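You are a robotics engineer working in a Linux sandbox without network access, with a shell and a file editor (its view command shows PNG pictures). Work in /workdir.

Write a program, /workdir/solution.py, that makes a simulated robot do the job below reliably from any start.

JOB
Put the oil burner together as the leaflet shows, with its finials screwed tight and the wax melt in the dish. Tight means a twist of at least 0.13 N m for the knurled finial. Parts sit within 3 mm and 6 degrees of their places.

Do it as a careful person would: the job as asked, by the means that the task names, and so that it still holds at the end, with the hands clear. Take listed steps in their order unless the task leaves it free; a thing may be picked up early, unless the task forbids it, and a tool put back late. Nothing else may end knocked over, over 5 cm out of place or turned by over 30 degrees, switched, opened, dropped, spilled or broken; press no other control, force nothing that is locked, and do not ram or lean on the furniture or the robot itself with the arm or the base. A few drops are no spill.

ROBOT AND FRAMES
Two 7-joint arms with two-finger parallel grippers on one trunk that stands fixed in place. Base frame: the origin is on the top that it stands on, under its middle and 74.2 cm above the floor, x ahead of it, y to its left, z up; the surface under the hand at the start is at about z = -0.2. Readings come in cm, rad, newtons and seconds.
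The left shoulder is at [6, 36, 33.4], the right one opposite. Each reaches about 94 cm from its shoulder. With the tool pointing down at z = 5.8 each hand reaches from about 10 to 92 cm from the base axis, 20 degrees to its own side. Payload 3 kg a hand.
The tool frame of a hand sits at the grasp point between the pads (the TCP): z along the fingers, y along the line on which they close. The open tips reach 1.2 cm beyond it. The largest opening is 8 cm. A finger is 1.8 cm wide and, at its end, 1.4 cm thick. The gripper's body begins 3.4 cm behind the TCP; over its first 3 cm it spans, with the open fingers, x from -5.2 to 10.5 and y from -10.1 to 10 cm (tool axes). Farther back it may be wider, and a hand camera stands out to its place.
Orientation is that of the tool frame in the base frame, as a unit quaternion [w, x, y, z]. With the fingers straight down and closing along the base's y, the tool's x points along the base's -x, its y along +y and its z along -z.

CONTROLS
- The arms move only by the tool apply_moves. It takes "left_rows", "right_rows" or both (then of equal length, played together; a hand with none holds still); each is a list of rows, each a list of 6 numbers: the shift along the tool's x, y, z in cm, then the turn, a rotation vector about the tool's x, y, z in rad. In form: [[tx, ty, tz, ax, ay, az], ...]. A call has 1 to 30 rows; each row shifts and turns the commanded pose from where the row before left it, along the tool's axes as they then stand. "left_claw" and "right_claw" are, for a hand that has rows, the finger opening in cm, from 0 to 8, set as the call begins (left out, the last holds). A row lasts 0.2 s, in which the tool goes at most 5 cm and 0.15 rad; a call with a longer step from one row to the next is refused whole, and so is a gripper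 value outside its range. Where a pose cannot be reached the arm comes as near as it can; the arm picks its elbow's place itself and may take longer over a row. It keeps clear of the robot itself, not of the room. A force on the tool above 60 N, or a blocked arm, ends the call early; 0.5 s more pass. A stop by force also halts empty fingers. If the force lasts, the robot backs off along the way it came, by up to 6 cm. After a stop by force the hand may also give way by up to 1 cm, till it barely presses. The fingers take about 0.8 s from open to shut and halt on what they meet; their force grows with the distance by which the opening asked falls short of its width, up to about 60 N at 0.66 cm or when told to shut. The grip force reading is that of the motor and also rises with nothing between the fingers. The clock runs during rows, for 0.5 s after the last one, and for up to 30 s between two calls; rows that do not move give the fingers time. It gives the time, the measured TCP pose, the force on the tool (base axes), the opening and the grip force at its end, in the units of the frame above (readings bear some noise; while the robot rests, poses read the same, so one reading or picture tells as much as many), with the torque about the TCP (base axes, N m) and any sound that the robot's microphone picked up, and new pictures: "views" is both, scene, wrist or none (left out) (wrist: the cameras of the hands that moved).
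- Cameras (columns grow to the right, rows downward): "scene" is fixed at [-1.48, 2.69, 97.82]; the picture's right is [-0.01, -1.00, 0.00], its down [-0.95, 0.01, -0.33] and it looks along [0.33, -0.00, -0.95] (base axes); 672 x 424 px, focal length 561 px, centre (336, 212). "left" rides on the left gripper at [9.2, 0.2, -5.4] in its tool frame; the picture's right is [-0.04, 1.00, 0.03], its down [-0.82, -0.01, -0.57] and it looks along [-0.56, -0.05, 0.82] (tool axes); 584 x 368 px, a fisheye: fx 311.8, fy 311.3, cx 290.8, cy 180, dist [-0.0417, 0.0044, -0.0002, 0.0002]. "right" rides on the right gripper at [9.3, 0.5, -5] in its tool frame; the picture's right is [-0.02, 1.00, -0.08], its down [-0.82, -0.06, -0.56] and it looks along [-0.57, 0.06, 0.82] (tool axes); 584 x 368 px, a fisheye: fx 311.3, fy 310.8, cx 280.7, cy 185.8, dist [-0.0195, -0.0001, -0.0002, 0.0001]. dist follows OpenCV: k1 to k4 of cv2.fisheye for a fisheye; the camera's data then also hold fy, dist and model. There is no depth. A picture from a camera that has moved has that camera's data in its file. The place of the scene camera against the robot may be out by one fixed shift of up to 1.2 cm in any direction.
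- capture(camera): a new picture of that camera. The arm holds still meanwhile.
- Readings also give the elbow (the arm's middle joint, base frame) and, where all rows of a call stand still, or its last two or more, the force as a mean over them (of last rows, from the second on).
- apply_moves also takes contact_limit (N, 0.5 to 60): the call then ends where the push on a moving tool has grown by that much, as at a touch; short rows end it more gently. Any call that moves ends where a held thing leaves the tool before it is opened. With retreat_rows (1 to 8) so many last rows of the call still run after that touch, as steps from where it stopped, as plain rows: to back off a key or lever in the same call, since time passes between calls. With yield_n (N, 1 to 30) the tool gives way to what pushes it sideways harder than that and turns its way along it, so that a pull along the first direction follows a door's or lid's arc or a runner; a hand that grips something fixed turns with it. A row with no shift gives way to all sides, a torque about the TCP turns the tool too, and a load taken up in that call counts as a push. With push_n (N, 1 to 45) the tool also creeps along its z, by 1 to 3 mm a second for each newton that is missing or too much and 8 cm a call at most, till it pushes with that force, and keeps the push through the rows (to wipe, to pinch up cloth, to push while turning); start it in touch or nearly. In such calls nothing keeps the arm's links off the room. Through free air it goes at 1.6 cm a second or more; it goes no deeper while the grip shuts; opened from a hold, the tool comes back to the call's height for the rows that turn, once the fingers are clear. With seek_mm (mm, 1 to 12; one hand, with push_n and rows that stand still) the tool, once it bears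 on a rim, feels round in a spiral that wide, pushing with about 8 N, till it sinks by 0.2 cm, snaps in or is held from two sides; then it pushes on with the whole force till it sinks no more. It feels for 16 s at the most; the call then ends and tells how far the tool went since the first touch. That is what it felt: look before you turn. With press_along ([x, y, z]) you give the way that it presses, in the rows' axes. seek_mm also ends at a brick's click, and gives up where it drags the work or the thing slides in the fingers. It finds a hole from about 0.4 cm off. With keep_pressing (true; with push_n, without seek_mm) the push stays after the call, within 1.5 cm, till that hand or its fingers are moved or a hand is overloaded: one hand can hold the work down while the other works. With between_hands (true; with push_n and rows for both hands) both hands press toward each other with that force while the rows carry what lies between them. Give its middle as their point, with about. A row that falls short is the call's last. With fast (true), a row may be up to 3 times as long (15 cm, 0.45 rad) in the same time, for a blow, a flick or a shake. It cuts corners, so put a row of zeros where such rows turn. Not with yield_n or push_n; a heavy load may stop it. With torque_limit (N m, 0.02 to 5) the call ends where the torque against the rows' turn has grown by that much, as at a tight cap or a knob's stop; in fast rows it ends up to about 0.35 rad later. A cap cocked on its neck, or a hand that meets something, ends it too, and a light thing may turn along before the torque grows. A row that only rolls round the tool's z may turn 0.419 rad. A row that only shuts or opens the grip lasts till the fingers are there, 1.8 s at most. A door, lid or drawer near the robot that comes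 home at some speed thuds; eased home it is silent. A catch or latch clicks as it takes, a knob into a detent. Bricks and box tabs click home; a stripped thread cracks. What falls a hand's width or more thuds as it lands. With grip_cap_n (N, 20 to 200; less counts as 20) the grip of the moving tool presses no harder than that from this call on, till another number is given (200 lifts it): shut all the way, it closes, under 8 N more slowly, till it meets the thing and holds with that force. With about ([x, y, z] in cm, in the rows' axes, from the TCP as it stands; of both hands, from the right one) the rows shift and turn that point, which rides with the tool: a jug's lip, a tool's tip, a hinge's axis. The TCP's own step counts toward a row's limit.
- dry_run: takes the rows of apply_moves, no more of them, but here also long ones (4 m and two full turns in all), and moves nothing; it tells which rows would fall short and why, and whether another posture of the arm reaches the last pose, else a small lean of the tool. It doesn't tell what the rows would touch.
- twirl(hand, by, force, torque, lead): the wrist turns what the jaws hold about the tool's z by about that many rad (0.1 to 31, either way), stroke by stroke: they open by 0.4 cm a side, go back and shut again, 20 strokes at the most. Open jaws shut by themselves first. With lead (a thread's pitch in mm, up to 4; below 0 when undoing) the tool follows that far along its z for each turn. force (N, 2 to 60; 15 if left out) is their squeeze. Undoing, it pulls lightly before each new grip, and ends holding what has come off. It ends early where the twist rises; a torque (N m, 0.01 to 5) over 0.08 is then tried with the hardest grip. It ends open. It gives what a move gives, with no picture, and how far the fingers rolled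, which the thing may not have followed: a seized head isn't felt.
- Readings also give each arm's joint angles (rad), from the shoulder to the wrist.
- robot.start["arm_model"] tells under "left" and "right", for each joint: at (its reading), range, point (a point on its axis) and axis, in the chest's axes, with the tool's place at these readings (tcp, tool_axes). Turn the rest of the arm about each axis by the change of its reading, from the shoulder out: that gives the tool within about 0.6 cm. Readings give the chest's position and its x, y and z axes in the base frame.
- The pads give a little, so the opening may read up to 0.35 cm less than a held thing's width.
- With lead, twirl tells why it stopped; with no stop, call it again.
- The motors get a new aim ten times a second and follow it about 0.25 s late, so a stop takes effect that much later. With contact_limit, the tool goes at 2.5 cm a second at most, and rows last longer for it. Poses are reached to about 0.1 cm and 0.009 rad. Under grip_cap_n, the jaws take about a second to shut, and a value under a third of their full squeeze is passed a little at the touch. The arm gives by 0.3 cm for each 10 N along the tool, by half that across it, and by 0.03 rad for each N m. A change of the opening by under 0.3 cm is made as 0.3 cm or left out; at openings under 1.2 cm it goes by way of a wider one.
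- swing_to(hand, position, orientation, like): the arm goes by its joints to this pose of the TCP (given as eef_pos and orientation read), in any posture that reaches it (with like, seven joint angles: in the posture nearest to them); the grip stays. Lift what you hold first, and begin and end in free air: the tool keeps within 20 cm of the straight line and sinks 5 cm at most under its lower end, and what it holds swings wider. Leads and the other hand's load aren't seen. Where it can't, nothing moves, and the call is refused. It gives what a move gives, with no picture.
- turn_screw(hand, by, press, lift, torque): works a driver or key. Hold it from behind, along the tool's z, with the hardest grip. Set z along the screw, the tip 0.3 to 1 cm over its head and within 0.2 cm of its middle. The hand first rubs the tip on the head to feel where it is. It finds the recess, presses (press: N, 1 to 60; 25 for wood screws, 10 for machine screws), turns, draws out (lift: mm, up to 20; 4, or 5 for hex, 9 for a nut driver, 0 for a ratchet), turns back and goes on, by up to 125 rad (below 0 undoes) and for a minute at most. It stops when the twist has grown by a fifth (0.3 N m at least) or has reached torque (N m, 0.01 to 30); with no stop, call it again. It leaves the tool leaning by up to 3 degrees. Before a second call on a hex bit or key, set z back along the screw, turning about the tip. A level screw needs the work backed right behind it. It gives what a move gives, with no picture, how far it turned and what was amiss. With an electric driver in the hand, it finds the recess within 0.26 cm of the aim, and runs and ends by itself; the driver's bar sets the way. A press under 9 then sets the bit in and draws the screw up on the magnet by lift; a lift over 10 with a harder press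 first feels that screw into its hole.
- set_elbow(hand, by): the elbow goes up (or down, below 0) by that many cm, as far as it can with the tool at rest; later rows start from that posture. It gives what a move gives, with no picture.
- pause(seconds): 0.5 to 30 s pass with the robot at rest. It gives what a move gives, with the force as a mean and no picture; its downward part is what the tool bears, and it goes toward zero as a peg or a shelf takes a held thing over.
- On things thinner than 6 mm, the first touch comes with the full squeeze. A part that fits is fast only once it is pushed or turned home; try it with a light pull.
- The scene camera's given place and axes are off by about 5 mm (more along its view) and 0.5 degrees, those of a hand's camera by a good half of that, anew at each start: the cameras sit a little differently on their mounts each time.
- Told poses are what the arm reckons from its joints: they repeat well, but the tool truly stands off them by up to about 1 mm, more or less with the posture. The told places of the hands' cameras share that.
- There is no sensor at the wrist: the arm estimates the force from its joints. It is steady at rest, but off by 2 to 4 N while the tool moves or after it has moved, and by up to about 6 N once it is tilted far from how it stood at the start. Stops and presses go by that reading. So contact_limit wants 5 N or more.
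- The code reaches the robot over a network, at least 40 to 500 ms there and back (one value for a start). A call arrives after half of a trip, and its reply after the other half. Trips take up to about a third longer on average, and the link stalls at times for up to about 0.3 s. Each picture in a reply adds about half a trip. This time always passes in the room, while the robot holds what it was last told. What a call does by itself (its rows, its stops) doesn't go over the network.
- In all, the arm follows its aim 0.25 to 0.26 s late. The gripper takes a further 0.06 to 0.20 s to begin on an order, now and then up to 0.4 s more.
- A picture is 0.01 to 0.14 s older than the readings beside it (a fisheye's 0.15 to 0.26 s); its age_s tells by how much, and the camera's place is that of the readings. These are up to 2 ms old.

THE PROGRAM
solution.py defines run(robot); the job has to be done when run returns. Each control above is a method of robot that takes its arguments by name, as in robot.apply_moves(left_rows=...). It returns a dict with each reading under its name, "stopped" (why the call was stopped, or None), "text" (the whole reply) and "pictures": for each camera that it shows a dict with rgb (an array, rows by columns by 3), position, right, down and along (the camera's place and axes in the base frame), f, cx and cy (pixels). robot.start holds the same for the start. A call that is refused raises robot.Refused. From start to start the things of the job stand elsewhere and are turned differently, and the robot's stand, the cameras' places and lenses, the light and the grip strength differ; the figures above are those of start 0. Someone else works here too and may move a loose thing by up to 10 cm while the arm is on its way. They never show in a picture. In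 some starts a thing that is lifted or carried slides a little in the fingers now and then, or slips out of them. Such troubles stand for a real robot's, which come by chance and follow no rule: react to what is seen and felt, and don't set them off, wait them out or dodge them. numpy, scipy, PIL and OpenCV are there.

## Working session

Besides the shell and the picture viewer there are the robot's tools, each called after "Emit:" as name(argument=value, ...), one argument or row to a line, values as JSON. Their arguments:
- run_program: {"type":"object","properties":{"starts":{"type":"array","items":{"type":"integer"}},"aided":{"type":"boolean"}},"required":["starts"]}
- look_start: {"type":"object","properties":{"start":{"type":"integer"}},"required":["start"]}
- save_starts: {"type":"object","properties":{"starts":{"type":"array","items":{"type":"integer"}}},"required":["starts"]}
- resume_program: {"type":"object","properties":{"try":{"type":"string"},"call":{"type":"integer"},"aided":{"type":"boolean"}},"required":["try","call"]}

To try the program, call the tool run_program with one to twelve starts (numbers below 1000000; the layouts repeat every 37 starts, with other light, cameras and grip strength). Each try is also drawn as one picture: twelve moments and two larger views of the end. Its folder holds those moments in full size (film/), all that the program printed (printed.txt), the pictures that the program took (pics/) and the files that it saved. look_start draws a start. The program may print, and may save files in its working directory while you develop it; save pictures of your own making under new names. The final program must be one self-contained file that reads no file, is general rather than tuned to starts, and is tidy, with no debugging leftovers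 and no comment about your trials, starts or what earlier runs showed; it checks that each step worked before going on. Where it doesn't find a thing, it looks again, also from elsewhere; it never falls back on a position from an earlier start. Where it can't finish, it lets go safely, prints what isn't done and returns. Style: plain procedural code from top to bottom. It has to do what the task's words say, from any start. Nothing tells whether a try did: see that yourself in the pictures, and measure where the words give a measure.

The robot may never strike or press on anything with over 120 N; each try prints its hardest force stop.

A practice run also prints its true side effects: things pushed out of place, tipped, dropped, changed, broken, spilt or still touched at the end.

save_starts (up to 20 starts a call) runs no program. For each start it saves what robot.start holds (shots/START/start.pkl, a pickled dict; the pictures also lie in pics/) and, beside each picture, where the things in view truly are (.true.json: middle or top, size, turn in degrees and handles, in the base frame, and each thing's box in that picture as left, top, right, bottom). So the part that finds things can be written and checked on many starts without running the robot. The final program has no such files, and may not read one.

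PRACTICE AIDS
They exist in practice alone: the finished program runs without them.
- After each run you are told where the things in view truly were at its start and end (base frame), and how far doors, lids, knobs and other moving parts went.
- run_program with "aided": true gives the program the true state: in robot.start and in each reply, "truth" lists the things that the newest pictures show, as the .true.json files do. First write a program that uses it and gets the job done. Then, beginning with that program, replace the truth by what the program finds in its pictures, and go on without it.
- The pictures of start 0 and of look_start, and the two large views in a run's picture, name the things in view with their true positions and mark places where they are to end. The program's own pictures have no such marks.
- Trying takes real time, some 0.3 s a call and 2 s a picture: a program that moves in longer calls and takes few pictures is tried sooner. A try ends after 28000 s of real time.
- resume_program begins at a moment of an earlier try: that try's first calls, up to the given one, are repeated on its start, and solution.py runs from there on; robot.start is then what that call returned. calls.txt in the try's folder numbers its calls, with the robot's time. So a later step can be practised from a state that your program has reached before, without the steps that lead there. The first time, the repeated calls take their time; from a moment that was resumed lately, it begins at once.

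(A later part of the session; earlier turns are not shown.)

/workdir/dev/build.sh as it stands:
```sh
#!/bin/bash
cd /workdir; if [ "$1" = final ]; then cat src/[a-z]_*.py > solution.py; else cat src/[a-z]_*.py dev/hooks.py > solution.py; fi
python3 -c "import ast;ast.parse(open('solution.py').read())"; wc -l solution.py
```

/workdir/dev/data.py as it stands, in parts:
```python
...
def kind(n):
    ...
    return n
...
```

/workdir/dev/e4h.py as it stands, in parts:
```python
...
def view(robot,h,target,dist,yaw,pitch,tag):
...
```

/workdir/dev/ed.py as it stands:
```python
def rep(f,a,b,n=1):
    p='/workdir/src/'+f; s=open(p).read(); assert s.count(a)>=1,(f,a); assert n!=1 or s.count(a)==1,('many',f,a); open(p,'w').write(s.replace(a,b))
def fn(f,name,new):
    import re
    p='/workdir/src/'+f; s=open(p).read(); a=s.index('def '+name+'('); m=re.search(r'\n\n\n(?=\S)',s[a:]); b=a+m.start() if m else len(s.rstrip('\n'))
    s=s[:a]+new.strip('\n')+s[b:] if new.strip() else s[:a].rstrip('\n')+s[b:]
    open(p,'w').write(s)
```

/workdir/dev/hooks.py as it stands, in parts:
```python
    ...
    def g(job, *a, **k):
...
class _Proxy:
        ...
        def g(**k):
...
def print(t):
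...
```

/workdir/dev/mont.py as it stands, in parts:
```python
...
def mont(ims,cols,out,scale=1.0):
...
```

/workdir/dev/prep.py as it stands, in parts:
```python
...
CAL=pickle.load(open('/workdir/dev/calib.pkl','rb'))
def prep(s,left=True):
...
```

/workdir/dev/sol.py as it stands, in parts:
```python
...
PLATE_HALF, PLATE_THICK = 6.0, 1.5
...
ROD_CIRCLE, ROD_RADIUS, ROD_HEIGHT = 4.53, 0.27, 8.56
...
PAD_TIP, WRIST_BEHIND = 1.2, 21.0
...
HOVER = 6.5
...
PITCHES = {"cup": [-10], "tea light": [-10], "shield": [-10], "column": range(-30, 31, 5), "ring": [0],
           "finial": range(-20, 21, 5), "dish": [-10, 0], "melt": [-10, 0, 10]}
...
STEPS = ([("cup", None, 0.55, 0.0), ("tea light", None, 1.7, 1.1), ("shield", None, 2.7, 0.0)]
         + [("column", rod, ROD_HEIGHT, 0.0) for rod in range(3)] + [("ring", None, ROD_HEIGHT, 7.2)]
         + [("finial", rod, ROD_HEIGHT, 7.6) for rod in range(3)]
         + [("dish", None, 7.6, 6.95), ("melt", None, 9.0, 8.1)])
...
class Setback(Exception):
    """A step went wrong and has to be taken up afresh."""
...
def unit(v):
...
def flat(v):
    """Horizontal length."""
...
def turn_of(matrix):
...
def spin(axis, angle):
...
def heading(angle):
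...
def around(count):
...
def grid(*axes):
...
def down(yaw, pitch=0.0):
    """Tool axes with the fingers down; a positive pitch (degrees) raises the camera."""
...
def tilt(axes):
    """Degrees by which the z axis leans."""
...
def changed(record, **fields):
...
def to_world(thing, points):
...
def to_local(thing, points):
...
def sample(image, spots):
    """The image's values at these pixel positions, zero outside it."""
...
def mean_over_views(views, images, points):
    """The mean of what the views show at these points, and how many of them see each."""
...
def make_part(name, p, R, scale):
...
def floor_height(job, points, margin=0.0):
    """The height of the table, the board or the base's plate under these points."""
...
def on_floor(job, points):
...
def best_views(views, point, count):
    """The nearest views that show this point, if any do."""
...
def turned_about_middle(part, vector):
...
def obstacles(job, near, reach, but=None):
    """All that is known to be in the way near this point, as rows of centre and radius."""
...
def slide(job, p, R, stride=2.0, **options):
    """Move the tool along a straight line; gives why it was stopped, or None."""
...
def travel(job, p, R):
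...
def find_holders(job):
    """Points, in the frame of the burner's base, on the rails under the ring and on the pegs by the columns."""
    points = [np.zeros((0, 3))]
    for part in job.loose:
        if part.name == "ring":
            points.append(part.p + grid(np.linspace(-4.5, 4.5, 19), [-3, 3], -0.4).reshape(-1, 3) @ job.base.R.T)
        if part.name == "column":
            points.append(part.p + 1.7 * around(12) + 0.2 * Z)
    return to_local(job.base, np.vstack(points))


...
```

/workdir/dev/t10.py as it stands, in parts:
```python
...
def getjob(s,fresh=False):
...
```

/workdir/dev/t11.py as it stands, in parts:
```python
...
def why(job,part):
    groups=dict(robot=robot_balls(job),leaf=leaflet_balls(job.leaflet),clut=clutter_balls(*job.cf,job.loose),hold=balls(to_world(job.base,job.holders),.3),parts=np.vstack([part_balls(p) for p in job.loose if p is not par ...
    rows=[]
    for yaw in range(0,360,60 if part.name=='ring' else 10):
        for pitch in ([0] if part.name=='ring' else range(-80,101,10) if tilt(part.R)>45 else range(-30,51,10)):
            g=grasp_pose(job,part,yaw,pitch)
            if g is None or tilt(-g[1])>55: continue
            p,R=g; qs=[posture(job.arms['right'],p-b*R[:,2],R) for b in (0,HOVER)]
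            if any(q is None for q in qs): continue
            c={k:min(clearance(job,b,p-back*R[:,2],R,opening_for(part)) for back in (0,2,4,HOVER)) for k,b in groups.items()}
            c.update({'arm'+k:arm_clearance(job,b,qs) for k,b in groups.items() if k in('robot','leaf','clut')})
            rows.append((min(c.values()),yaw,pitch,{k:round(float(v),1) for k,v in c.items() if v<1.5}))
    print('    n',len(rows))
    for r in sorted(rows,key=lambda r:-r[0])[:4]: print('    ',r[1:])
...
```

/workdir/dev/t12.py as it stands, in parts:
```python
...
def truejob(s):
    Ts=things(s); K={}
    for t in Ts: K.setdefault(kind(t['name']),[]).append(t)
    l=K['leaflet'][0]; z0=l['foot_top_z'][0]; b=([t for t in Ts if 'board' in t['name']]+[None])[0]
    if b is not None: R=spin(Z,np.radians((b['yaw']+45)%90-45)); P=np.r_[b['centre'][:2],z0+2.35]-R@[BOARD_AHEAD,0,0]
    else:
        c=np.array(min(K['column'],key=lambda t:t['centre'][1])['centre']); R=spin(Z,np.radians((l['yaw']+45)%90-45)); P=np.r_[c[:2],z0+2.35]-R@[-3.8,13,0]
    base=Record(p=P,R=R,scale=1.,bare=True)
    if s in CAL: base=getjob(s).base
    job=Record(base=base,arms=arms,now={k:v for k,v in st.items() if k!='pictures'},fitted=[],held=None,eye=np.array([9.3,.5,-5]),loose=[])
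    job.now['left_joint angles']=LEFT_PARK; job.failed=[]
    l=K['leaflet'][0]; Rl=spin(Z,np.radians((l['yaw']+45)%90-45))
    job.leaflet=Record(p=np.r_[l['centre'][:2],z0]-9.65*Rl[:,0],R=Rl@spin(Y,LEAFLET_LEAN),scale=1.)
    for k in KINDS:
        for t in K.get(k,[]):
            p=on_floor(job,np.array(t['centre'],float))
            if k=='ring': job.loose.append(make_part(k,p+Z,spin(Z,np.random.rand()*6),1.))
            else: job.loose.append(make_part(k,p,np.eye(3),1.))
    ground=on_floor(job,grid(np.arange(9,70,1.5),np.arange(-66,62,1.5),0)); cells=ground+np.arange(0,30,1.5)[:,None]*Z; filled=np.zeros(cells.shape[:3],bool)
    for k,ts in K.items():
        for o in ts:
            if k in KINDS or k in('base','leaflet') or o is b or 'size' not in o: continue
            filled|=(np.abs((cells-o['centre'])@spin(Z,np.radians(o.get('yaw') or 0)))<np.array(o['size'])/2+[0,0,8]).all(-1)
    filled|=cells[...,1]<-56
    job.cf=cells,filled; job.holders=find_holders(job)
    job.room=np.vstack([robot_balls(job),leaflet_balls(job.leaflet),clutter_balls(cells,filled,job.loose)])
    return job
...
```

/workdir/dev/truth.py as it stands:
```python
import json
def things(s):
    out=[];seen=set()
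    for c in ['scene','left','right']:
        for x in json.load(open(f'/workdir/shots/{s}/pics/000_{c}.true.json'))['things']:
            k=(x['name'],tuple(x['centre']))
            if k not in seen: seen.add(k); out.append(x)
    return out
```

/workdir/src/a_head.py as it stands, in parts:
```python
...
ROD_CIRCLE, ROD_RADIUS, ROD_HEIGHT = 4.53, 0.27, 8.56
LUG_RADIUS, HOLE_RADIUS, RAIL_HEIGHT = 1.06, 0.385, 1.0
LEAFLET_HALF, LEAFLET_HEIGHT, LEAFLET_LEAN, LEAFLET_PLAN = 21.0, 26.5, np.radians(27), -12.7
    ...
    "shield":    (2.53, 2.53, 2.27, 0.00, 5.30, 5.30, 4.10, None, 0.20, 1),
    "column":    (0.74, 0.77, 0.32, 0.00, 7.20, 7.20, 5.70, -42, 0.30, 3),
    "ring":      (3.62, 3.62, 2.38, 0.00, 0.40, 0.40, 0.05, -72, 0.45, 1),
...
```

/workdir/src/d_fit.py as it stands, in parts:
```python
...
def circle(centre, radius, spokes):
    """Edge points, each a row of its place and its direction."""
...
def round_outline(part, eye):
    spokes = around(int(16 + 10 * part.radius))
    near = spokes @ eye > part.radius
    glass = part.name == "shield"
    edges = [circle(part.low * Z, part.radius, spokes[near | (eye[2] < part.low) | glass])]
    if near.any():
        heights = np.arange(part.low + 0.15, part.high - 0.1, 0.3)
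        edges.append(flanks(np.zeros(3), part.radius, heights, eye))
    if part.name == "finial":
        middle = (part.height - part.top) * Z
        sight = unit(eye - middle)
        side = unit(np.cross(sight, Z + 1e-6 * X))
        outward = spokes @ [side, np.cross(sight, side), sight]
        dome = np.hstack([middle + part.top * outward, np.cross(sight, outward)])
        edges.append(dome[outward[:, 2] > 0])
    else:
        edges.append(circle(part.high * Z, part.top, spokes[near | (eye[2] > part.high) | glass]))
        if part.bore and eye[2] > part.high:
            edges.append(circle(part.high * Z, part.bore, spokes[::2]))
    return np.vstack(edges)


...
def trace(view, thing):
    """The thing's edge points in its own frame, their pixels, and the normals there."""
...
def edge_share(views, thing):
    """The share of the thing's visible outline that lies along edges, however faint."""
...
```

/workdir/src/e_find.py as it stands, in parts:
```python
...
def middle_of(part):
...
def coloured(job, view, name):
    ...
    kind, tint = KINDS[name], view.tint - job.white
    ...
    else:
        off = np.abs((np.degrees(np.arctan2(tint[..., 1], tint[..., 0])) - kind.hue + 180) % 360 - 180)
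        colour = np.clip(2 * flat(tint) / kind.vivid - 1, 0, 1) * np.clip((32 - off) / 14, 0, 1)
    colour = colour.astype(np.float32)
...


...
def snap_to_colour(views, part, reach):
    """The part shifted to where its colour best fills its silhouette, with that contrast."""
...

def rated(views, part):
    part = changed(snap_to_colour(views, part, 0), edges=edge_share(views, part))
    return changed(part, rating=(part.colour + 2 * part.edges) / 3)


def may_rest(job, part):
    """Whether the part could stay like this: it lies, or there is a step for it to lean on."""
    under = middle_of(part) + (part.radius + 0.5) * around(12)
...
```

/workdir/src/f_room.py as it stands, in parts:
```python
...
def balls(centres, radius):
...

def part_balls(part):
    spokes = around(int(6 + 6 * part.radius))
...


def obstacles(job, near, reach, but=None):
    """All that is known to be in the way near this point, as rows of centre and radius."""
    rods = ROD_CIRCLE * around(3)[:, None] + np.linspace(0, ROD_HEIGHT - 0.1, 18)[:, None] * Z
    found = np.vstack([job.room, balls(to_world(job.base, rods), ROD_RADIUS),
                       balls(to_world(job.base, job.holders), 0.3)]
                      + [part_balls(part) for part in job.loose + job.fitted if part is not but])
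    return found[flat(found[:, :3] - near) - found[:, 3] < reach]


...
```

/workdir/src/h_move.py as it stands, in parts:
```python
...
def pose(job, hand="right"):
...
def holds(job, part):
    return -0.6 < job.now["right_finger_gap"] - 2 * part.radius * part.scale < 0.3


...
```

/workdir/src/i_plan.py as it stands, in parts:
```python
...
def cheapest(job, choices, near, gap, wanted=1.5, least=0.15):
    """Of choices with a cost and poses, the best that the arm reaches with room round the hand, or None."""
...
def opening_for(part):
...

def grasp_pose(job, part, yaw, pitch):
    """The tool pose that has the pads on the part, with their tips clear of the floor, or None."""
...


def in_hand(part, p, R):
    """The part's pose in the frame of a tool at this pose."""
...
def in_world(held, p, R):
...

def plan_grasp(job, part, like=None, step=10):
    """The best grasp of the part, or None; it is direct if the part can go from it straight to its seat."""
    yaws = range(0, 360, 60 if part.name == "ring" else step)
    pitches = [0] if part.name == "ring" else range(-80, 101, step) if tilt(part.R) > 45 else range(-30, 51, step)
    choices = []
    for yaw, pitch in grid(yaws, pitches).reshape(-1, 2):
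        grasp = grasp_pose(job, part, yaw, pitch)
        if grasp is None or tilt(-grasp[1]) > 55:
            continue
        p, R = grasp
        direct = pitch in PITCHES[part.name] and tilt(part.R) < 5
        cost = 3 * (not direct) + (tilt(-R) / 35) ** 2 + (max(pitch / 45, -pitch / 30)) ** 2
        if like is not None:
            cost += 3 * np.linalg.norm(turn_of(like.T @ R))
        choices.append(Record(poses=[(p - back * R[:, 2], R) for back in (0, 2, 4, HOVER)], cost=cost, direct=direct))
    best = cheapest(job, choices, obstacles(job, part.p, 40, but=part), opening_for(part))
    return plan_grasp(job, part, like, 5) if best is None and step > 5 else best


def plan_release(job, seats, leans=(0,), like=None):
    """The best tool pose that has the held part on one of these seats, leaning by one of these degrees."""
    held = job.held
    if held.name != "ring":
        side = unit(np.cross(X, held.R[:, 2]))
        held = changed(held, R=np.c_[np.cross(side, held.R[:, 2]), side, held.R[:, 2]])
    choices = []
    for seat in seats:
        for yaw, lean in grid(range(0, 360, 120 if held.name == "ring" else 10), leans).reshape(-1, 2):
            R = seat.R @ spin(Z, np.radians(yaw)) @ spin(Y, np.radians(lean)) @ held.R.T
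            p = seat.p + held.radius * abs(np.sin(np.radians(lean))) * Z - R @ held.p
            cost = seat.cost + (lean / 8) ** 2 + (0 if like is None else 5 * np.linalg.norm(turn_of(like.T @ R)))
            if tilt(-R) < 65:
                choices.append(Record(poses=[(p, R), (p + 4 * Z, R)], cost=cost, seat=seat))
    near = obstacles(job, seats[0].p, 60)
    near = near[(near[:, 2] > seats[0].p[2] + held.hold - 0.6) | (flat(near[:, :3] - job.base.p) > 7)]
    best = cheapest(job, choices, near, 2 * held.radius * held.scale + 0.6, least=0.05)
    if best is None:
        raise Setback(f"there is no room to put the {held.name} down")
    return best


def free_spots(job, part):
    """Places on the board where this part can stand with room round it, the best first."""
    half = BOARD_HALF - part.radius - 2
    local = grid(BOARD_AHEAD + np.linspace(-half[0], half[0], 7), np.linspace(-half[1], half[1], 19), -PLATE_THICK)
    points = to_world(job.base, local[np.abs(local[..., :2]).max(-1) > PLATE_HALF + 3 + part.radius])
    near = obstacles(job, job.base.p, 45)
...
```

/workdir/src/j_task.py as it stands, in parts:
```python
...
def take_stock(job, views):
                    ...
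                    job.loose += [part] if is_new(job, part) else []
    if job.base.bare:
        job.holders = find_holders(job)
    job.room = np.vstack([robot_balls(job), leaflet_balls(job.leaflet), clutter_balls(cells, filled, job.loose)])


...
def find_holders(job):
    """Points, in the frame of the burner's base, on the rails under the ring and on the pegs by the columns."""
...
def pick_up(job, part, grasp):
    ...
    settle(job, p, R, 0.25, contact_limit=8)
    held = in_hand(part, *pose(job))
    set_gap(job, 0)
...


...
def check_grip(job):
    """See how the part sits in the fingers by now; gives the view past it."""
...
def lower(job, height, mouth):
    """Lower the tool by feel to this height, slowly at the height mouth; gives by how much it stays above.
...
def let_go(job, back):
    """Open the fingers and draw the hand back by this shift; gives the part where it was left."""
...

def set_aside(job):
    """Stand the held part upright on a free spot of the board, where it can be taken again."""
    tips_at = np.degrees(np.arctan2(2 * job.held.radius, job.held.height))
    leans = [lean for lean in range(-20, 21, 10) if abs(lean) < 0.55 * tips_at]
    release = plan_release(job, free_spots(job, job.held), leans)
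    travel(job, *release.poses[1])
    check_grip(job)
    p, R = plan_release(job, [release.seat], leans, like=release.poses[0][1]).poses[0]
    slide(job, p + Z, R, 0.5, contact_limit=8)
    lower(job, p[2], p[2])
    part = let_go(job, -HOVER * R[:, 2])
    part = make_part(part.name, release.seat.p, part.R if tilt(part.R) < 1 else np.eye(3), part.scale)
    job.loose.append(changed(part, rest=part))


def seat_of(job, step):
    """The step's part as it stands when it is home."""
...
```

View /workdir/v/a.png

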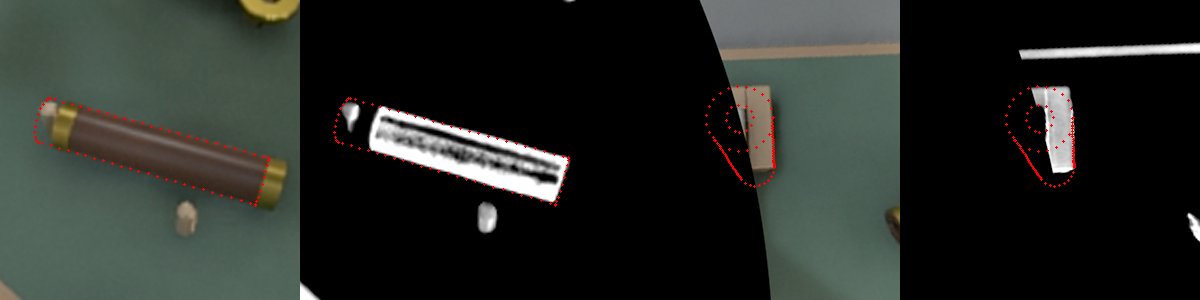

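```bash
cd /workdir/dev; cp x.py x1.py; cat > t13.py <<'E'
# stock check over the offline sets
from t10 import *
for s in map(int,sys.argv[1:]):
    job=getjob(s,True); o=f'{s} n{len(job.loose)}'
    for p in job.loose:
        ts=job.T.get(p.name,[]) if isinstance(job.T,dict) else [t for t in job.T if kind(t['name'])==p.name]
        e=min([np.linalg.norm(middle_of(p)-t['centre']) for t in ts]+[99])
        if p.name=='column' or e>(1.3 if p.name=='ring' else .4) or tilt(p.R)>5: o+=f' | {p.name[:3]} r{p.rating:.2f} e{e:.1f}'+(f' t{tilt(p.R):.0f}' if tilt(p.R)>5 else '')
    print(o,flush=True)
E
cat > x.py <<'E'
from ed import *
rep('e_find.py','''        off = np.abs((np.degrees(np.arctan2(tint[..., 1], tint[..., 0])) - kind.hue + 180) % 360 - 180)
''','''        hue = np.degrees(np.arctan2(tint[..., 1:], tint[..., :1]))
        off = np.abs((hue - kind.hue + 180) % 360 - 180).min(2)
''')
rep('a_head.py','5.70, -42, 0.30','5.70, (-42, -70), 0.30')
rep('a_head.py','LUG_RADIUS, HOLE_RADIUS, RAIL_HEIGHT = 1.06, 0.385, 1.0','LUG_RADIUS, HOLE_RADIUS, RAIL_HEIGHT, FERRULE = 1.06, 0.385, 1.0, 0.58')
rep('d_fit.py','''    if part.name == "finial":
        middle''','''    if part.name == "column":
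        edges += [circle(height * Z, part.radius, spokes[near]) for height in (FERRULE, part.height - FERRULE)]
    if part.name == "finial":
        middle''')
fn('e_find.py','rated','''
def rated(views, part):
    """The part with how well colour and edges bear it out; one that is half out of sight counts less."""
    part = changed(snap_to_colour(views, part, 0), edges=edge_share(views, part))
    in_sight = max(sample(view.clear, trace(view, part)[1]).mean() for view in views)
    return changed(part, rating=(part.colour + 2 * part.edges) / 3 * min(in_sight / 0.75, 1))
''')
E
python3 x.py; python3 x1.py; python3 -c "
from prep import *; print(sorted(CAL))"; (python3 t13.py 0 1 2 4 8 10 13 16 > /tmp/a.txt 2>&1 & python3 t13.py 17 18 21 24 30 33 52 56 > /tmp/b.txt 2>&1; wait); cat /tmp/a.txt /tmp/b.txt
```

```text
ring [35.43 28.88  1.31] [0. 0. 1.] 0.92 0.87
dish [ 46.71 -25.27   0.2 ] [0. 0. 1.] 0.96 0.69
melt [40.76 12.6   0.9 ] [0. 0. 1.] 0.96 0.82
finial [ 22.73 -24.98   0.25] [0. 0. 1.] 0.95 0.75
finial [ 30.26 -25.88   0.25] [0. 0. 1.] 0.95 0.68
finial [38.98 -4.01  1.08] [0. 0. 1.] 0.95 0.61
column [26.08 23.4   0.78] [ 0.44 -0.9   0.  ] 0.95 0.6
316 (array([26.05, 23.42,  0.78]), array([ 0.44, -0.9 ,  0.  ]), np.float64(0.8394910521426443), np.float64(0.6793693737710834))
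[26.04 23.42  0.78] [ 0.45 -0.89  0.  ] 0.8639893812291762 0.692096879203238
320 (array([26.05, 23.46,  0.78]), array([ 0.45, -0.9 ,  0.  ]), np.float64(0.9001847344475824), np.float64(0.6895718923441139))
[26.04 23.45  0.78] [ 0.45 -0.89  0.  ] 0.897939576043023 0.6703937343893339
[0, 1, 2, 4, 8, 10, 13, 16, 17, 18, 21, 24, 30, 33, 52, 56]
0 n12 | fin r0.83 e0.2 t22 | col r0.81 e0.1 | col r0.72 e0.0 | col r0.69 e0.1
1 n12 | dis r0.76 e0.4 | fin r0.80 e0.4 | col r0.76 e0.3 | col r0.74 e0.4 | col r0.73 e0.4
2 n12 | tea r0.62 e0.1 t22 | col r0.76 e0.1 | col r0.71 e0.1 | col r0.65 e0.1
4 n12 | col r0.80 e0.1 | col r0.74 e0.1 | col r0.72 e0.1
8 n12 | col r0.85 e0.2 | col r0.82 e0.3 | col r0.80 e0.2
10 n12 | dis r0.77 e0.2 t19 | cup r0.78 e0.2 t23 | col r0.83 e0.1 | col r0.74 e0.2 | col r0.70 e0.1
13 n12 | col r0.76 e0.1 | col r0.74 e0.1 | col r0.68 e0.1
16 n12 | dis r0.80 e0.6 | cup r0.81 e0.6 | tea r0.79 e0.6 | mel r0.90 e0.6 | fin r0.78 e0.5 | fin r0.80 e0.5 t90 | fin r0.84 e0.5 t115 | col r0.79 e0.6 | col r0.78 e0.6 | col r0.72 e0.6 | shi r0.68 e0.6
17 n12 | tea r0.65 e0.1 t20 | col r0.80 e0.1 | col r0.63 e0.1 | col r0.63 e0.2
18 n12 | col r0.83 e0.0 | col r0.79 e0.1 | col r0.77 e0.0
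21 n12 | tea r0.68 e0.1 t21 | col r0.86 e0.1 | col r0.73 e0.1 | col r0.66 e0.1
24 n12 | tea r0.71 e0.1 t14 | col r0.79 e0.1 | col r0.73 e0.1 | col r0.69 e0.1
30 n12 | col r0.76 e0.1 | col r0.70 e0.1 | col r0.69 e0.1 | shi r0.52 e0.1 t12
33 n12 | col r0.77 e0.0 | col r0.76 e0.1 | col r0.62 e0.1
52 n12 | col r0.74 e0.1 | col r0.64 e0.0 | col r0.58 e0.0
56 n12 | col r0.72 e0.1 | col r0.70 e0.1 | col r0.65 e0.1
```

View /workdir/v/a.png

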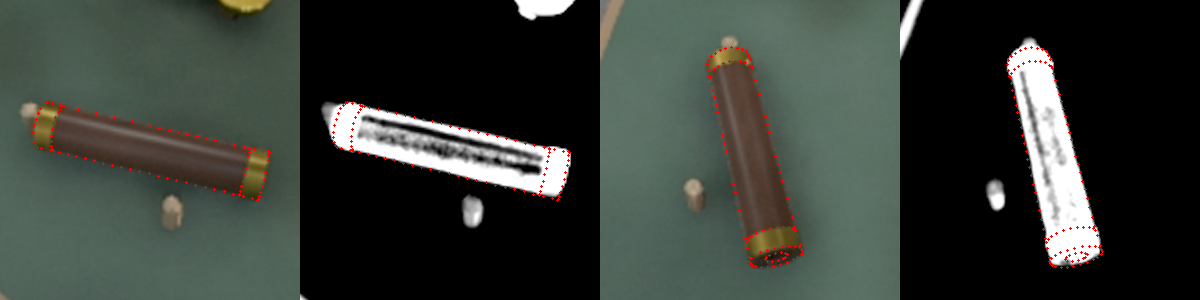

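```bash
cd /workdir/dev; cat > x.py <<'E'
from t10 import *
ims=[]
for s in (0,4,13,17,33,56):
    V,base,white,T=prep(s); job=getjob(s)
    print(s,round(base.scale,3),[(p.name[:3],to_local(base,p.p)[:2]) for p in job.loose if p.name in('ring','column')])
    P=to_world(base,grid(np.arange(-10,14,.06),np.arange(8,28,.06),-PLATE_THICK+1.0)[:,:,0])
    W=best_views([v for v in V if v.hand=='right'],to_world(base,[0,18,0]),3)
    im,_=mean_over_views(W,[v.rgb.astype(np.float32) for v in W],P); ims.append((255*(im[...,::-1]/255)**.7).astype(np.uint8))
mont(ims,3,'../v/a.png')
E
python3 x.py | sed 's/array//g'
```

```text
0 0.995 [('rin', ([ 9.38, 18.97])), ('col', ([-3.82, 13.02])), ('col', ([-3.8, 18.6])), ('col', ([-2.56, 22.15]))]
4 0.987 [('rin', ([ 6.76, 18.95])), ('col', ([-1.95, 16.49])), ('col', ([-3.92, 14.36])), ('col', ([-4.1 , 25.21]))]
13 1.043 [('rin', ([ 7.14, 19.26])), ('col', ([-2.92, 25.07])), ('col', ([-3.83, 12.97])), ('col', ([-5.24, 19.11]))]
17 0.965 [('rin', ([ 7.55, 20.11])), ('col', ([-3.87, 13.  ])), ('col', ([-5.75, 22.92])), ('col', ([-4.64, 19.74]))]
33 1.007 [('rin', ([ 9.05, 18.97])), ('col', ([-4.9 , 14.16])), ('col', ([-5.18, 22.82])), ('col', ([-5.33, 17.74]))]
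56 1.032 [('rin', ([ 9.67, 19.45])), ('col', ([-2.66, 23.92])), ('col', ([-4.26, 14.51])), ('col', ([-6.16, 18.49]))]
```

View /workdir/v/a.png

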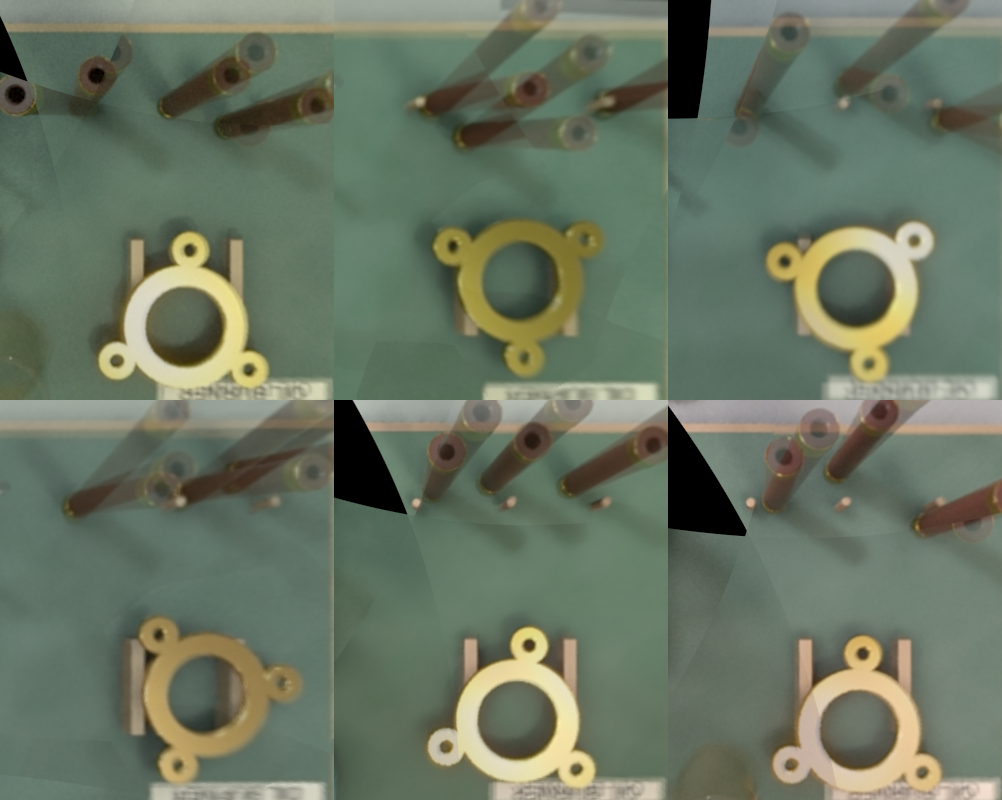

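```bash
cd /workdir/dev; cat > x.py <<'E'
from t10 import *
ims=[]
V,base,white,T=prep(13)
for h in (.5,.8,1.1):
    P=to_world(base,grid(np.arange(-8,8,.04),np.arange(-8,8,.04),-PLATE_THICK+h)[:,:,0])
    W=[v for v in V if v.tag=='base']
    im,_=mean_over_views(W,[v.rgb.astype(np.float32) for v in W],P); ims.append((255*(im[...,::-1]/255)**.7).astype(np.uint8))
mont(ims,3,'../v/a.png')
E
python3 x.py | sed 's/array//g'
```

```text
(no output)
```

View /workdir/v/a.png

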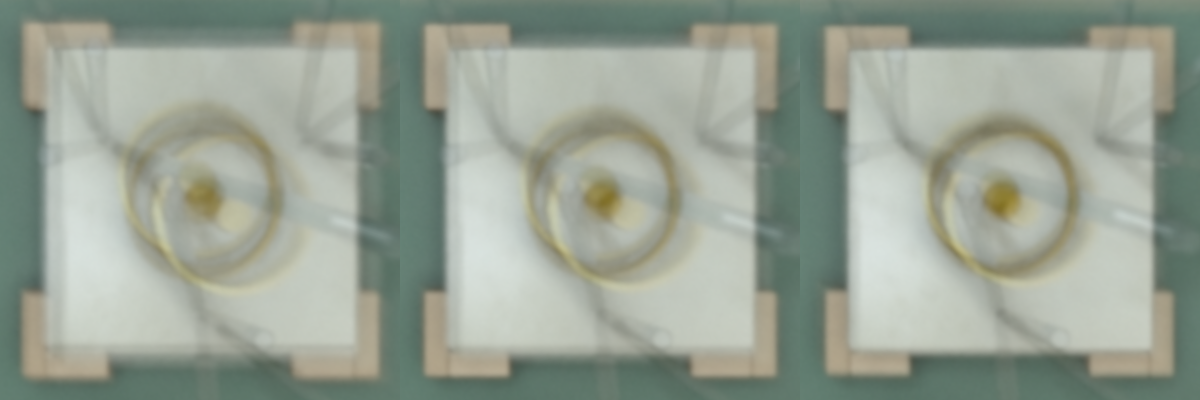

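```bash
cd /workdir/dev; cat > x.py <<'E'
from ed import *
fn('j_task.py','find_holders','')
rep('j_task.py','''    if job.base.bare:
        job.holders = find_holders(job)
''','')
rep('f_room.py','''    rods = ROD_CIRCLE * around(3)[:, None] + np.linspace(0, ROD_HEIGHT - 0.1, 18)[:, None] * Z
    found = np.vstack([job.room, balls(to_world(job.base, rods), ROD_RADIUS),
                       balls(to_world(job.base, job.holders), 0.3)]
                      + [part_balls(part) for part in job.loose + job.fitted if part is not but])
''','''    parts = [part_balls(part) for part in job.loose + job.fitted if part is not but]
    found = np.vstack([job.room, board_balls(job.base)] + parts)
''')
rep('f_room.py','def part_balls(','''def board_balls(base):
    """The base's rods, and what is fixed to the board: the cleats, the ring's rails and the columns' pegs."""
    rods = ROD_CIRCLE * around(3)[:, None] + np.linspace(0, ROD_HEIGHT - 0.1, 18)[:, None] * Z
    across, along = [-6.55, 6.55], np.outer([-1, 1], np.linspace(4.1, 6.55, 5)).ravel()
    rows = [(across, along), (along, across), (np.linspace(4.7, 9.8, 12), [16.2, 22.2]), (-3.8, [13.0, 18.6, 24.2])]
    holders = np.vstack([grid(x, y, RAIL_HEIGHT - 0.35 - PLATE_THICK).reshape(-1, 3) for x, y in rows])
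    return np.vstack([balls(to_world(base, rods), ROD_RADIUS), balls(to_world(base, holders), 0.4)])


def part_balls(''')
fn('i_plan.py','grasp_pose','''
def tip_lift(job, part, p, R):
    """How far a tool at this part has to rise for its fingertips to clear the floor."""
    spans = np.outer([-1, 1], [part.radius, opening_for(part) / 2 + 1.45]).ravel()
    tips = p + grid([-0.9, 0.9], spans, PAD_TIP) @ R.T
    return max((floor_height(job, tips, 0.3) + 0.15 - tips[..., 2]).max(), 0)


def grasp_pose(job, part, yaw, pitch):
    """The tool pose that has the pads on the part, with their tips clear of the floor, or None."""
    R = part.R @ down(yaw, pitch)
    touch = part.hold * Z
    if part.name == "ring":
        touch = touch + 0.2 * heading(np.radians(yaw)) * np.cos(3 * np.radians(yaw))
    toward_corner = np.clip(-0.57 * R[2, 0], -0.4, 0.4) * (tilt(part.R) < 45)
    p = to_world(part, touch) - R @ [toward_corner, 0, 0.7]
    lift = tip_lift(job, part, p, R)
    return (p + lift * Z, R) if lift < (0.7 if part.name == "ring" else 0.3 if tilt(part.R) < 45 else 0.45) else None
''')
E
python3 x.py; sed -i 's/job.holders=find_holders(job)/pass/; s/hold=balls(to_world(job.base,job.holders),.3)/hold=board_balls(job.base)/' t1[012].py; python3 t12.py 5 9 15 28 31 | cut -c1-200; python3 - <<'E'
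import sys; sys.path.insert(0,'.')
from truth import things
for s in (16,18,0):
    print(s,[(t['centre'],t['tilt'],t['size']) for t in things(s) if 'finial' in t['name']])
E
```

```text
5 n12: | tea light[ 13. -18.] r1.5 p30->[ 44. -27.] | dish[ 20. -39.] r1.5 p40->[ 39. -21.]
9 n12: | cup[ 15. -19.] r1.5 p30->[ 41. -26.]
15 NONE dish [ 16.7 -46.4  -0.5]
    n 46
     (20, 50, {'robot': -0.4, 'clut': -0.8})
     (20, 40, {'robot': -1.2, 'clut': -1.1})
     (10, 40, {'robot': 0.6, 'clut': -1.6})
     (10, 50, {'robot': 1.1, 'clut': -1.6})
15 n12: | cup[ 27. -28.] r1.5 p20->[42. -8.] | tea light[ 14. -20.] r1.5 p30->[42. -8.] | ring[39. 10.] r0.3 p0
28 n12: | cup[12.  3.] r0.3 p-10 | tea light[ 18. -19.] r1.5 p20->[ 36. -14.]
31 n11: | shield[ 28. -38.] r1.5 p30->[ 42. -19.]
16 [([45.9, -10.1, 0.8], 118, [2.0, 2.0, 2.1]), ([38.4, -41.4, 0.8], 90, [2.0, 2.0, 2.1]), ([36.8, -2.4, 1.8], 0, [2.0, 2.0, 2.1])]
18 [([27.7, -34.4, 0.8], 0, [2.0, 2.0, 2.1]), ([46.4, -2.3, 0.7], 90, [2.0, 2.0, 2.1]), ([18.4, -34.3, 0.8], 0, [2.0, 2.0, 2.1])]
0 [([47.2, -14.4, 1.2], 29, [2.0, 2.0, 2.1]), ([40.8, -7.5, 1.7], 0, [2.0, 2.0, 2.1]), ([9.0, -21.7, 0.8], 0, [2.0, 2.0, 2.1])]
```

```bash
cd /workdir/dev; cat > x.py <<'E'
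from ed import *
fn('i_plan.py','plan_release','''
def plan_release(job, seats, leans=(0,), like=None):
    """The best tool pose that has the held part on one of these seats, leaning by one of these degrees."""
    held = job.held
    if held.name == "ring":
        # The ring pivots between the pads and levels itself as it lands.
        held = turned_about_middle(held, np.cross(Z, held.R[:, 2]))
    else:
        side = unit(Y - held.R[1, 2] * held.R[:, 2])
        held = changed(held, R=np.c_[np.cross(side, held.R[:, 2]), side, held.R[:, 2]])
    choices = []
    for yaw, lean in np.radians(grid(range(0, 360, 120 if held.name == "ring" else 10), leans).reshape(-1, 2)):
        R = job.base.R @ spin(Z, yaw) @ spin(Y, lean) @ held.R.T
        foot = held.scale * (held.radius * abs(np.sin(lean)) + held.high * max(-np.cos(lean), 0))
        cost = 50 * lean ** 2 + (0 if like is None else 5 * np.linalg.norm(turn_of(like.T @ R)))
        for seat in seats if tilt(-R) < 65 else []:
            p = seat.p + foot * Z - R @ held.p
            lift = tip_lift(job, held, p, R)
            poses = [(p + (lift + up) * Z, R) for up in (0, 4)]
            choices.append(Record(poses=poses, cost=seat.cost + cost + 10 * lift, seat=seat))
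    near = obstacles(job, seats[0].p, 60)
    near = near[(near[:, 2] > seats[0].p[2] + held.hold - 0.6) | (flat(near[:, :3] - job.base.p) > 7)]
    best = cheapest(job, choices, near, 2 * held.radius * held.scale + 0.6, least=0.05)
    if best is None:
        raise Setback(f"there is no room to put the {held.name} down")
    return best
''')
fn('j_task.py','set_aside','''
def set_aside(job):
    """Put the held part on a free spot of the board, upright if the grasp allows, to take it again from there."""
    tips_at = np.degrees(np.arctan2(2 * job.held.radius, job.held.height))
    leans = [lean for lean in range(-35, 36, 5) if abs(lean) < 0.85 * tips_at] + [-90, 90]
    release = plan_release(job, free_spots(job, job.held), leans)
    travel(job, *release.poses[1])
    check_grip(job)
    p, R = plan_release(job, [release.seat], leans, like=release.poses[0][1]).poses[0]
    slide(job, p + Z, R, 0.5, contact_limit=8)
    lower(job, p[2], p[2])
    part = let_go(job, -HOVER * R[:, 2])
    if tilt(part.R) < 45:
        part = changed(part, p=release.seat.p, R=part.R if part.name == "ring" else np.eye(3))
    job.loose.append(changed(part, rest=part))
''')
E
python3 x.py; cat > x.py <<'E'
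from t12 import *
for s,P,ts in ((16,(45.9,-10.1),(90,118)),(16,(38.4,-41.4),(90,118)),(16,(38,-20),(90,118))):
  job=truejob(s); job.loose=[p for p in job.loose if p.name in('dish','melt')]; job.fitted=[seat_of(job,st_) for st_ in STEPS[:8]]
  for t in ts:
    o=f'{P} {t}:'
    for a in range(0,360,45):
        R=spin(Z,np.radians(a))@spin(Y,np.radians(t)); c=on_floor(job,np.r_[P,0.])+.93*Z
        part=make_part('finial',c-1.2*R[:,2],R,1.); t0=time.time(); g=plan_grasp(job,part)
        if g is None: o+=' | NONE'; continue
        h=job.held=in_hand(part,*g.poses[0]); o+=f' | r{g.room:.1f} P{np.degrees(np.arctan2(h.R[0,2],-h.R[2,2])):.0f}'
        try:
            r=plan_release(job,free_spots(job,h),list(range(-35,36,5))+[-90,90]); w=in_world(h,*r.poses[0]); o+=f' l{tilt(w.R):.0f} r{r.room:.1f} d{part_balls(changed(w,low=0))[:,2].min()-r.seat.p[2]:.1f} {time.time()-t0:.0f}s'
        except Setback: o+=' NOREL'
    print(o)
E
python3 x.py
```

```text
(45.9, -10.1) 90: | NONE | NONE | NONE | NONE | r0.9 P80 l25 r0.7 d0.0 0s | NONE | NONE | NONE
(45.9, -10.1) 118: | NONE | NONE | NONE | r0.2 P100 l90 r1.5 d0.0 0s | r0.2 P100 l90 r1.5 d0.0 0s | NONE | NONE | NONE
(38.4, -41.4) 90: | r1.4 P85 l30 r0.7 d0.0 1s | r1.5 P90 l35 r0.7 d0.0 0s | r1.3 P80 l25 r0.7 d0.0 0s | r1.5 P100 l90 r1.5 d0.0 0s | r1.4 P90 l35 r0.7 d0.0 1s | r1.5 P90 l35 r0.7 d0.0 0s | r1.5 P90 l35 r0.7 d0.0 1s | r1.5 P80 l25 r0.7 d0.0 0s
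(38.4, -41.4) 118: | r1.3 P100 l90 r1.5 d0.0 0s | r0.9 P90 l35 r0.6 d0.0 1s | r1.1 P100 l90 r1.5 d0.0 0s | NONE | NONE | r0.3 P100 l90 r1.5 d0.0 0s | NONE | NONE
(38, -20) 90: | r1.2 P80 l25 r0.6 d0.0 0s | r1.2 P70 l20 r1.0 d0.0 1s | r1.4 P80 l25 r0.6 d0.0 0s | r1.5 P100 l90 r1.5 d0.0 0s | r1.5 P80 l25 r0.7 d0.0 0s | r1.5 P90 l35 r0.7 d0.0 0s | r1.5 P80 l25 r0.5 d0.0 0s | r1.5 P80 l25 r0.6 d0.0 0s
(38, -20) 118: | NONE | r1.2 P100 l90 r1.5 d-0.0 0s | r1.5 P100 l90 r1.5 d-0.0 0s | NONE | r1.1 P100 l90 r1.5 d0.0 0s | r1.5 P100 l90 r1.5 d0.0 0s | r1.5 P100 l90 r1.5 d-0.0 0s | r1.5 P100 l90 r1.5 d0.0 0s
```

```bash
cd /workdir/dev; cp x.py t14.py; cat > x.py <<'E'
from ed import *
fn('i_plan.py','plan_grasp','''
def plan_grasp(job, part, like=None, step=10):
    """The best grasp of the part, or None; it is direct if the part can go from it straight to its seat."""
    yaws = range(0, 360, 60 if part.name == "ring" else step)
    pitches = [0] if part.name == "ring" else range(-180, 180, step)
    choices = []
    for yaw, pitch in grid(yaws, pitches).reshape(-1, 2):
        grasp = grasp_pose(job, part, yaw, pitch) if abs(abs(pitch) - tilt(part.R)) < 61 else None
        if grasp is None or tilt(-grasp[1]) > 61:
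            continue
        p, R = grasp
        direct = pitch in PITCHES[part.name] and tilt(part.R) < 5
        # The share of the hand's pitch range that it takes to stand the part upright.
        needed = max(pitch / 45, -pitch / 30)
        cost = 3 * (not direct) + (tilt(-R) / 35) ** 2 + min(max(needed ** 2, needed ** 3), 10)
        if like is not None:
            cost += 3 * np.linalg.norm(turn_of(like.T @ R))
        choices.append(Record(poses=[(p - back * R[:, 2], R) for back in (0, 2, 4, HOVER)], cost=cost, direct=direct))
    best = cheapest(job, choices, obstacles(job, part.p, 40, but=part), opening_for(part))
    return plan_grasp(job, part, like, 5) if best is None and step > 5 else best
''')
rep('j_task.py','''        part = changed(part, p=release.seat.p, R=part.R if part.name == "ring" else np.eye(3))
''','''        part = changed(part, p=release.seat.p, R=part.R if part.name == "ring" else np.eye(3))
    else:
        job.failed.append((p, R))
''')
E
python3 x.py; python3 t14.py; ./build.sh
```

```text
(45.9, -10.1) 90: | r1.1 P-90 l90 r1.5 d0.0 1s | NONE | NONE | NONE | r0.9 P80 l25 r0.7 d0.0 0s | NONE | NONE | NONE
(45.9, -10.1) 118: | r1.3 P-120 l90 r1.4 d0.0 0s | NONE | NONE | r0.6 P-90 l90 r1.5 d0.0 1s | r1.3 P110 l90 r1.5 d0.0 0s | NONE | NONE | NONE
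(38.4, -41.4) 90: | r1.4 P85 l30 r0.7 d0.0 1s | r1.5 P80 l25 r0.7 d0.0 0s | r1.5 P70 l20 r1.0 d0.0 1s | r1.5 P90 l35 r0.7 d0.0 1s | r1.4 P85 l30 r0.7 d0.0 1s | r1.5 P80 l25 r0.7 d0.0 0s | r1.5 P90 l35 r0.7 d0.0 1s | r1.5 P80 l25 r0.7 d0.0 0s
(38.4, -41.4) 118: | r0.3 P-120 l90 r1.4 d0.0 0s | r1.5 P-110 l90 r1.4 d0.0 0s | r1.5 P120 l90 r1.5 d0.0 0s | r1.5 P130 l90 r1.5 d0.0 0s | r1.2 P150 NOREL | r1.5 P120 l90 r1.5 d0.0 0s | r1.5 P-120 l90 r1.4 d0.0 0s | r1.5 P-110 l90 r1.4 d0.0 0s
(38, -20) 90: | r1.2 P80 l25 r0.6 d0.0 0s | r1.2 P70 l20 r1.0 d0.0 1s | r1.5 P70 l20 r1.0 d0.0 1s | r1.1 P90 l35 r0.6 d0.0 1s | r1.5 P80 l25 r0.7 d0.0 0s | r1.5 P80 l25 r0.6 d0.0 0s | r1.4 P70 l20 r1.0 d0.0 1s | r1.5 P80 l25 r0.6 d0.0 0s
(38, -20) 118: | r1.5 P-110 l90 r1.3 d0.0 0s | r1.3 P-110 l90 r1.3 d-0.0 0s | r1.5 P-110 l90 r1.3 d0.0 0s | r1.5 P130 l90 r1.5 d0.0 0s | r1.5 P120 l90 r1.5 d0.0 0s | r1.5 P120 l90 r1.5 d0.0 0s | r1.5 P130 l90 r1.5 d0.1 0s | r1.5 P120 l90 r1.5 d0.0 0s
1616 solution.py
```

```bash
cd /workdir/dev; cat > x.py <<'E'
from ed import *
fn('i_plan.py','plan_grasp','''
def grasp_choices(job, part, step):
    """The grasps of the part, this many degrees apart; from a direct one it can go straight to its seat."""
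    yaws, pitches = range(0, 360, step), range(-180, 180, step)
    if part.name == "ring":
        yaws, pitches = range(0, 360, 60), [0]
    choices = []
    for yaw, pitch in grid(yaws, pitches).reshape(-1, 2):
        grasp = grasp_pose(job, part, yaw, pitch) if abs(abs(pitch) - tilt(part.R)) < 61 else None
        if grasp is None or tilt(-grasp[1]) > 61:
            continue
        p, R = grasp
        direct = pitch in PITCHES[part.name] and tilt(part.R) < 5
        # The share of the hand's pitch range that it takes to stand the part upright.
        needed = max(pitch / 45, -pitch / 30)
        cost = 3 * (not direct) + (tilt(-R) / 35) ** 2 + min(max(needed ** 2, needed ** 3), 8 + needed)
        poses = [(p - back * R[:, 2], R) for back in (0, 2, 4, HOVER)]
        choices.append(Record(poses=poses, cost=cost, direct=direct, part=part))
    return choices


def plan_grasp(job, part, like=None, step=10):
    """The best grasp of the part, with tool axes like these if given, or None."""
    choices = grasp_choices(job, part, step)
    if part.name == "finial" and tilt(part.R) > 15:
        # A finial is about as long as it is wide, so it can be moved into the open as if it stood upright.
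        upright = changed(part, p=middle_of(part) - part.height / 2 * Z, R=np.eye(3))
        choices += [changed(choice, cost=choice.cost + 16, direct=False)
                    for choice in grasp_choices(job, upright, step)]
    for choice in [] if like is None else choices:
        choice.cost += 3 * np.linalg.norm(turn_of(like.T @ choice.poses[0][1]))
    best = cheapest(job, choices, obstacles(job, part.p, 40, but=part), opening_for(part))
    return plan_grasp(job, part, like, 5) if best is None and step > 5 else best
''')
rep('j_task.py','held = in_hand(part, *pose(job))','held = in_hand(grasp.part, *pose(job))')
rep('j_task.py','+ [-90, 90]','+ [-90, 90, -120, 120, 180]')
rep('h_move.py','* part.scale < 0.3','* part.scale < 0.6')
E
python3 x.py; sed -i 's/in_hand(part,/in_hand(g.part,/' t14.py; python3 t14.py | head -4; ./build.sh
```

```text
(45.9, -10.1) 90: | r1.1 P-90 l90 r1.5 d0.0 1s | r0.6 P0 l0 r1.5 d0.0 1s | r0.7 P-10 l0 r1.5 d0.0 1s | r0.7 P-10 l0 r1.5 d-0.0 1s | r0.9 P80 l25 r0.7 d0.0 1s | r0.7 P-10 l0 r1.5 d-0.0 1s | r0.8 P-10 l0 r1.5 d0.0 1s | r0.8 P-10 l0 r1.5 d0.0 1s
(45.9, -10.1) 118: | r1.3 P-120 l90 r1.4 d0.0 0s | r0.6 P0 l0 r1.5 d0.0 1s | r0.7 P-10 l0 r1.5 d0.0 1s | r0.7 P-10 l0 r1.5 d-0.0 1s | r1.3 P110 l90 r1.5 d0.0 0s | r0.7 P-10 l0 r1.5 d0.0 1s | r0.8 P-10 l0 r1.5 d0.0 1s | r0.8 P-10 l0 r1.5 d0.0 1s
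(38.4, -41.4) 90: | r1.5 P10 l0 r1.5 d-0.0 1s | r1.5 P80 l25 r0.7 d0.0 1s | r1.5 P70 l20 r1.0 d0.0 1s | r1.5 P90 l35 r0.7 d0.0 1s | r1.5 P10 l0 r1.5 d-0.0 1s | r1.5 P80 l25 r0.7 d0.0 1s | r1.5 P90 l35 r0.7 d0.0 1s | r1.5 P80 l25 r0.7 d0.0 1s
(38.4, -41.4) 118: | r1.5 P10 l0 r1.5 d-0.0 1s | r0.9 P90 l35 r0.6 d0.0 1s | r1.5 P120 l90 r1.5 d0.0 0s | r1.5 P130 l90 r1.5 d0.0 0s | r1.2 P150 NOREL | r1.5 P120 l90 r1.5 d0.0 0s | r1.5 P120 l90 r1.5 d0.0 0s | r1.5 P110 l90 r1.5 d0.0 0s
1629 solution.py
```

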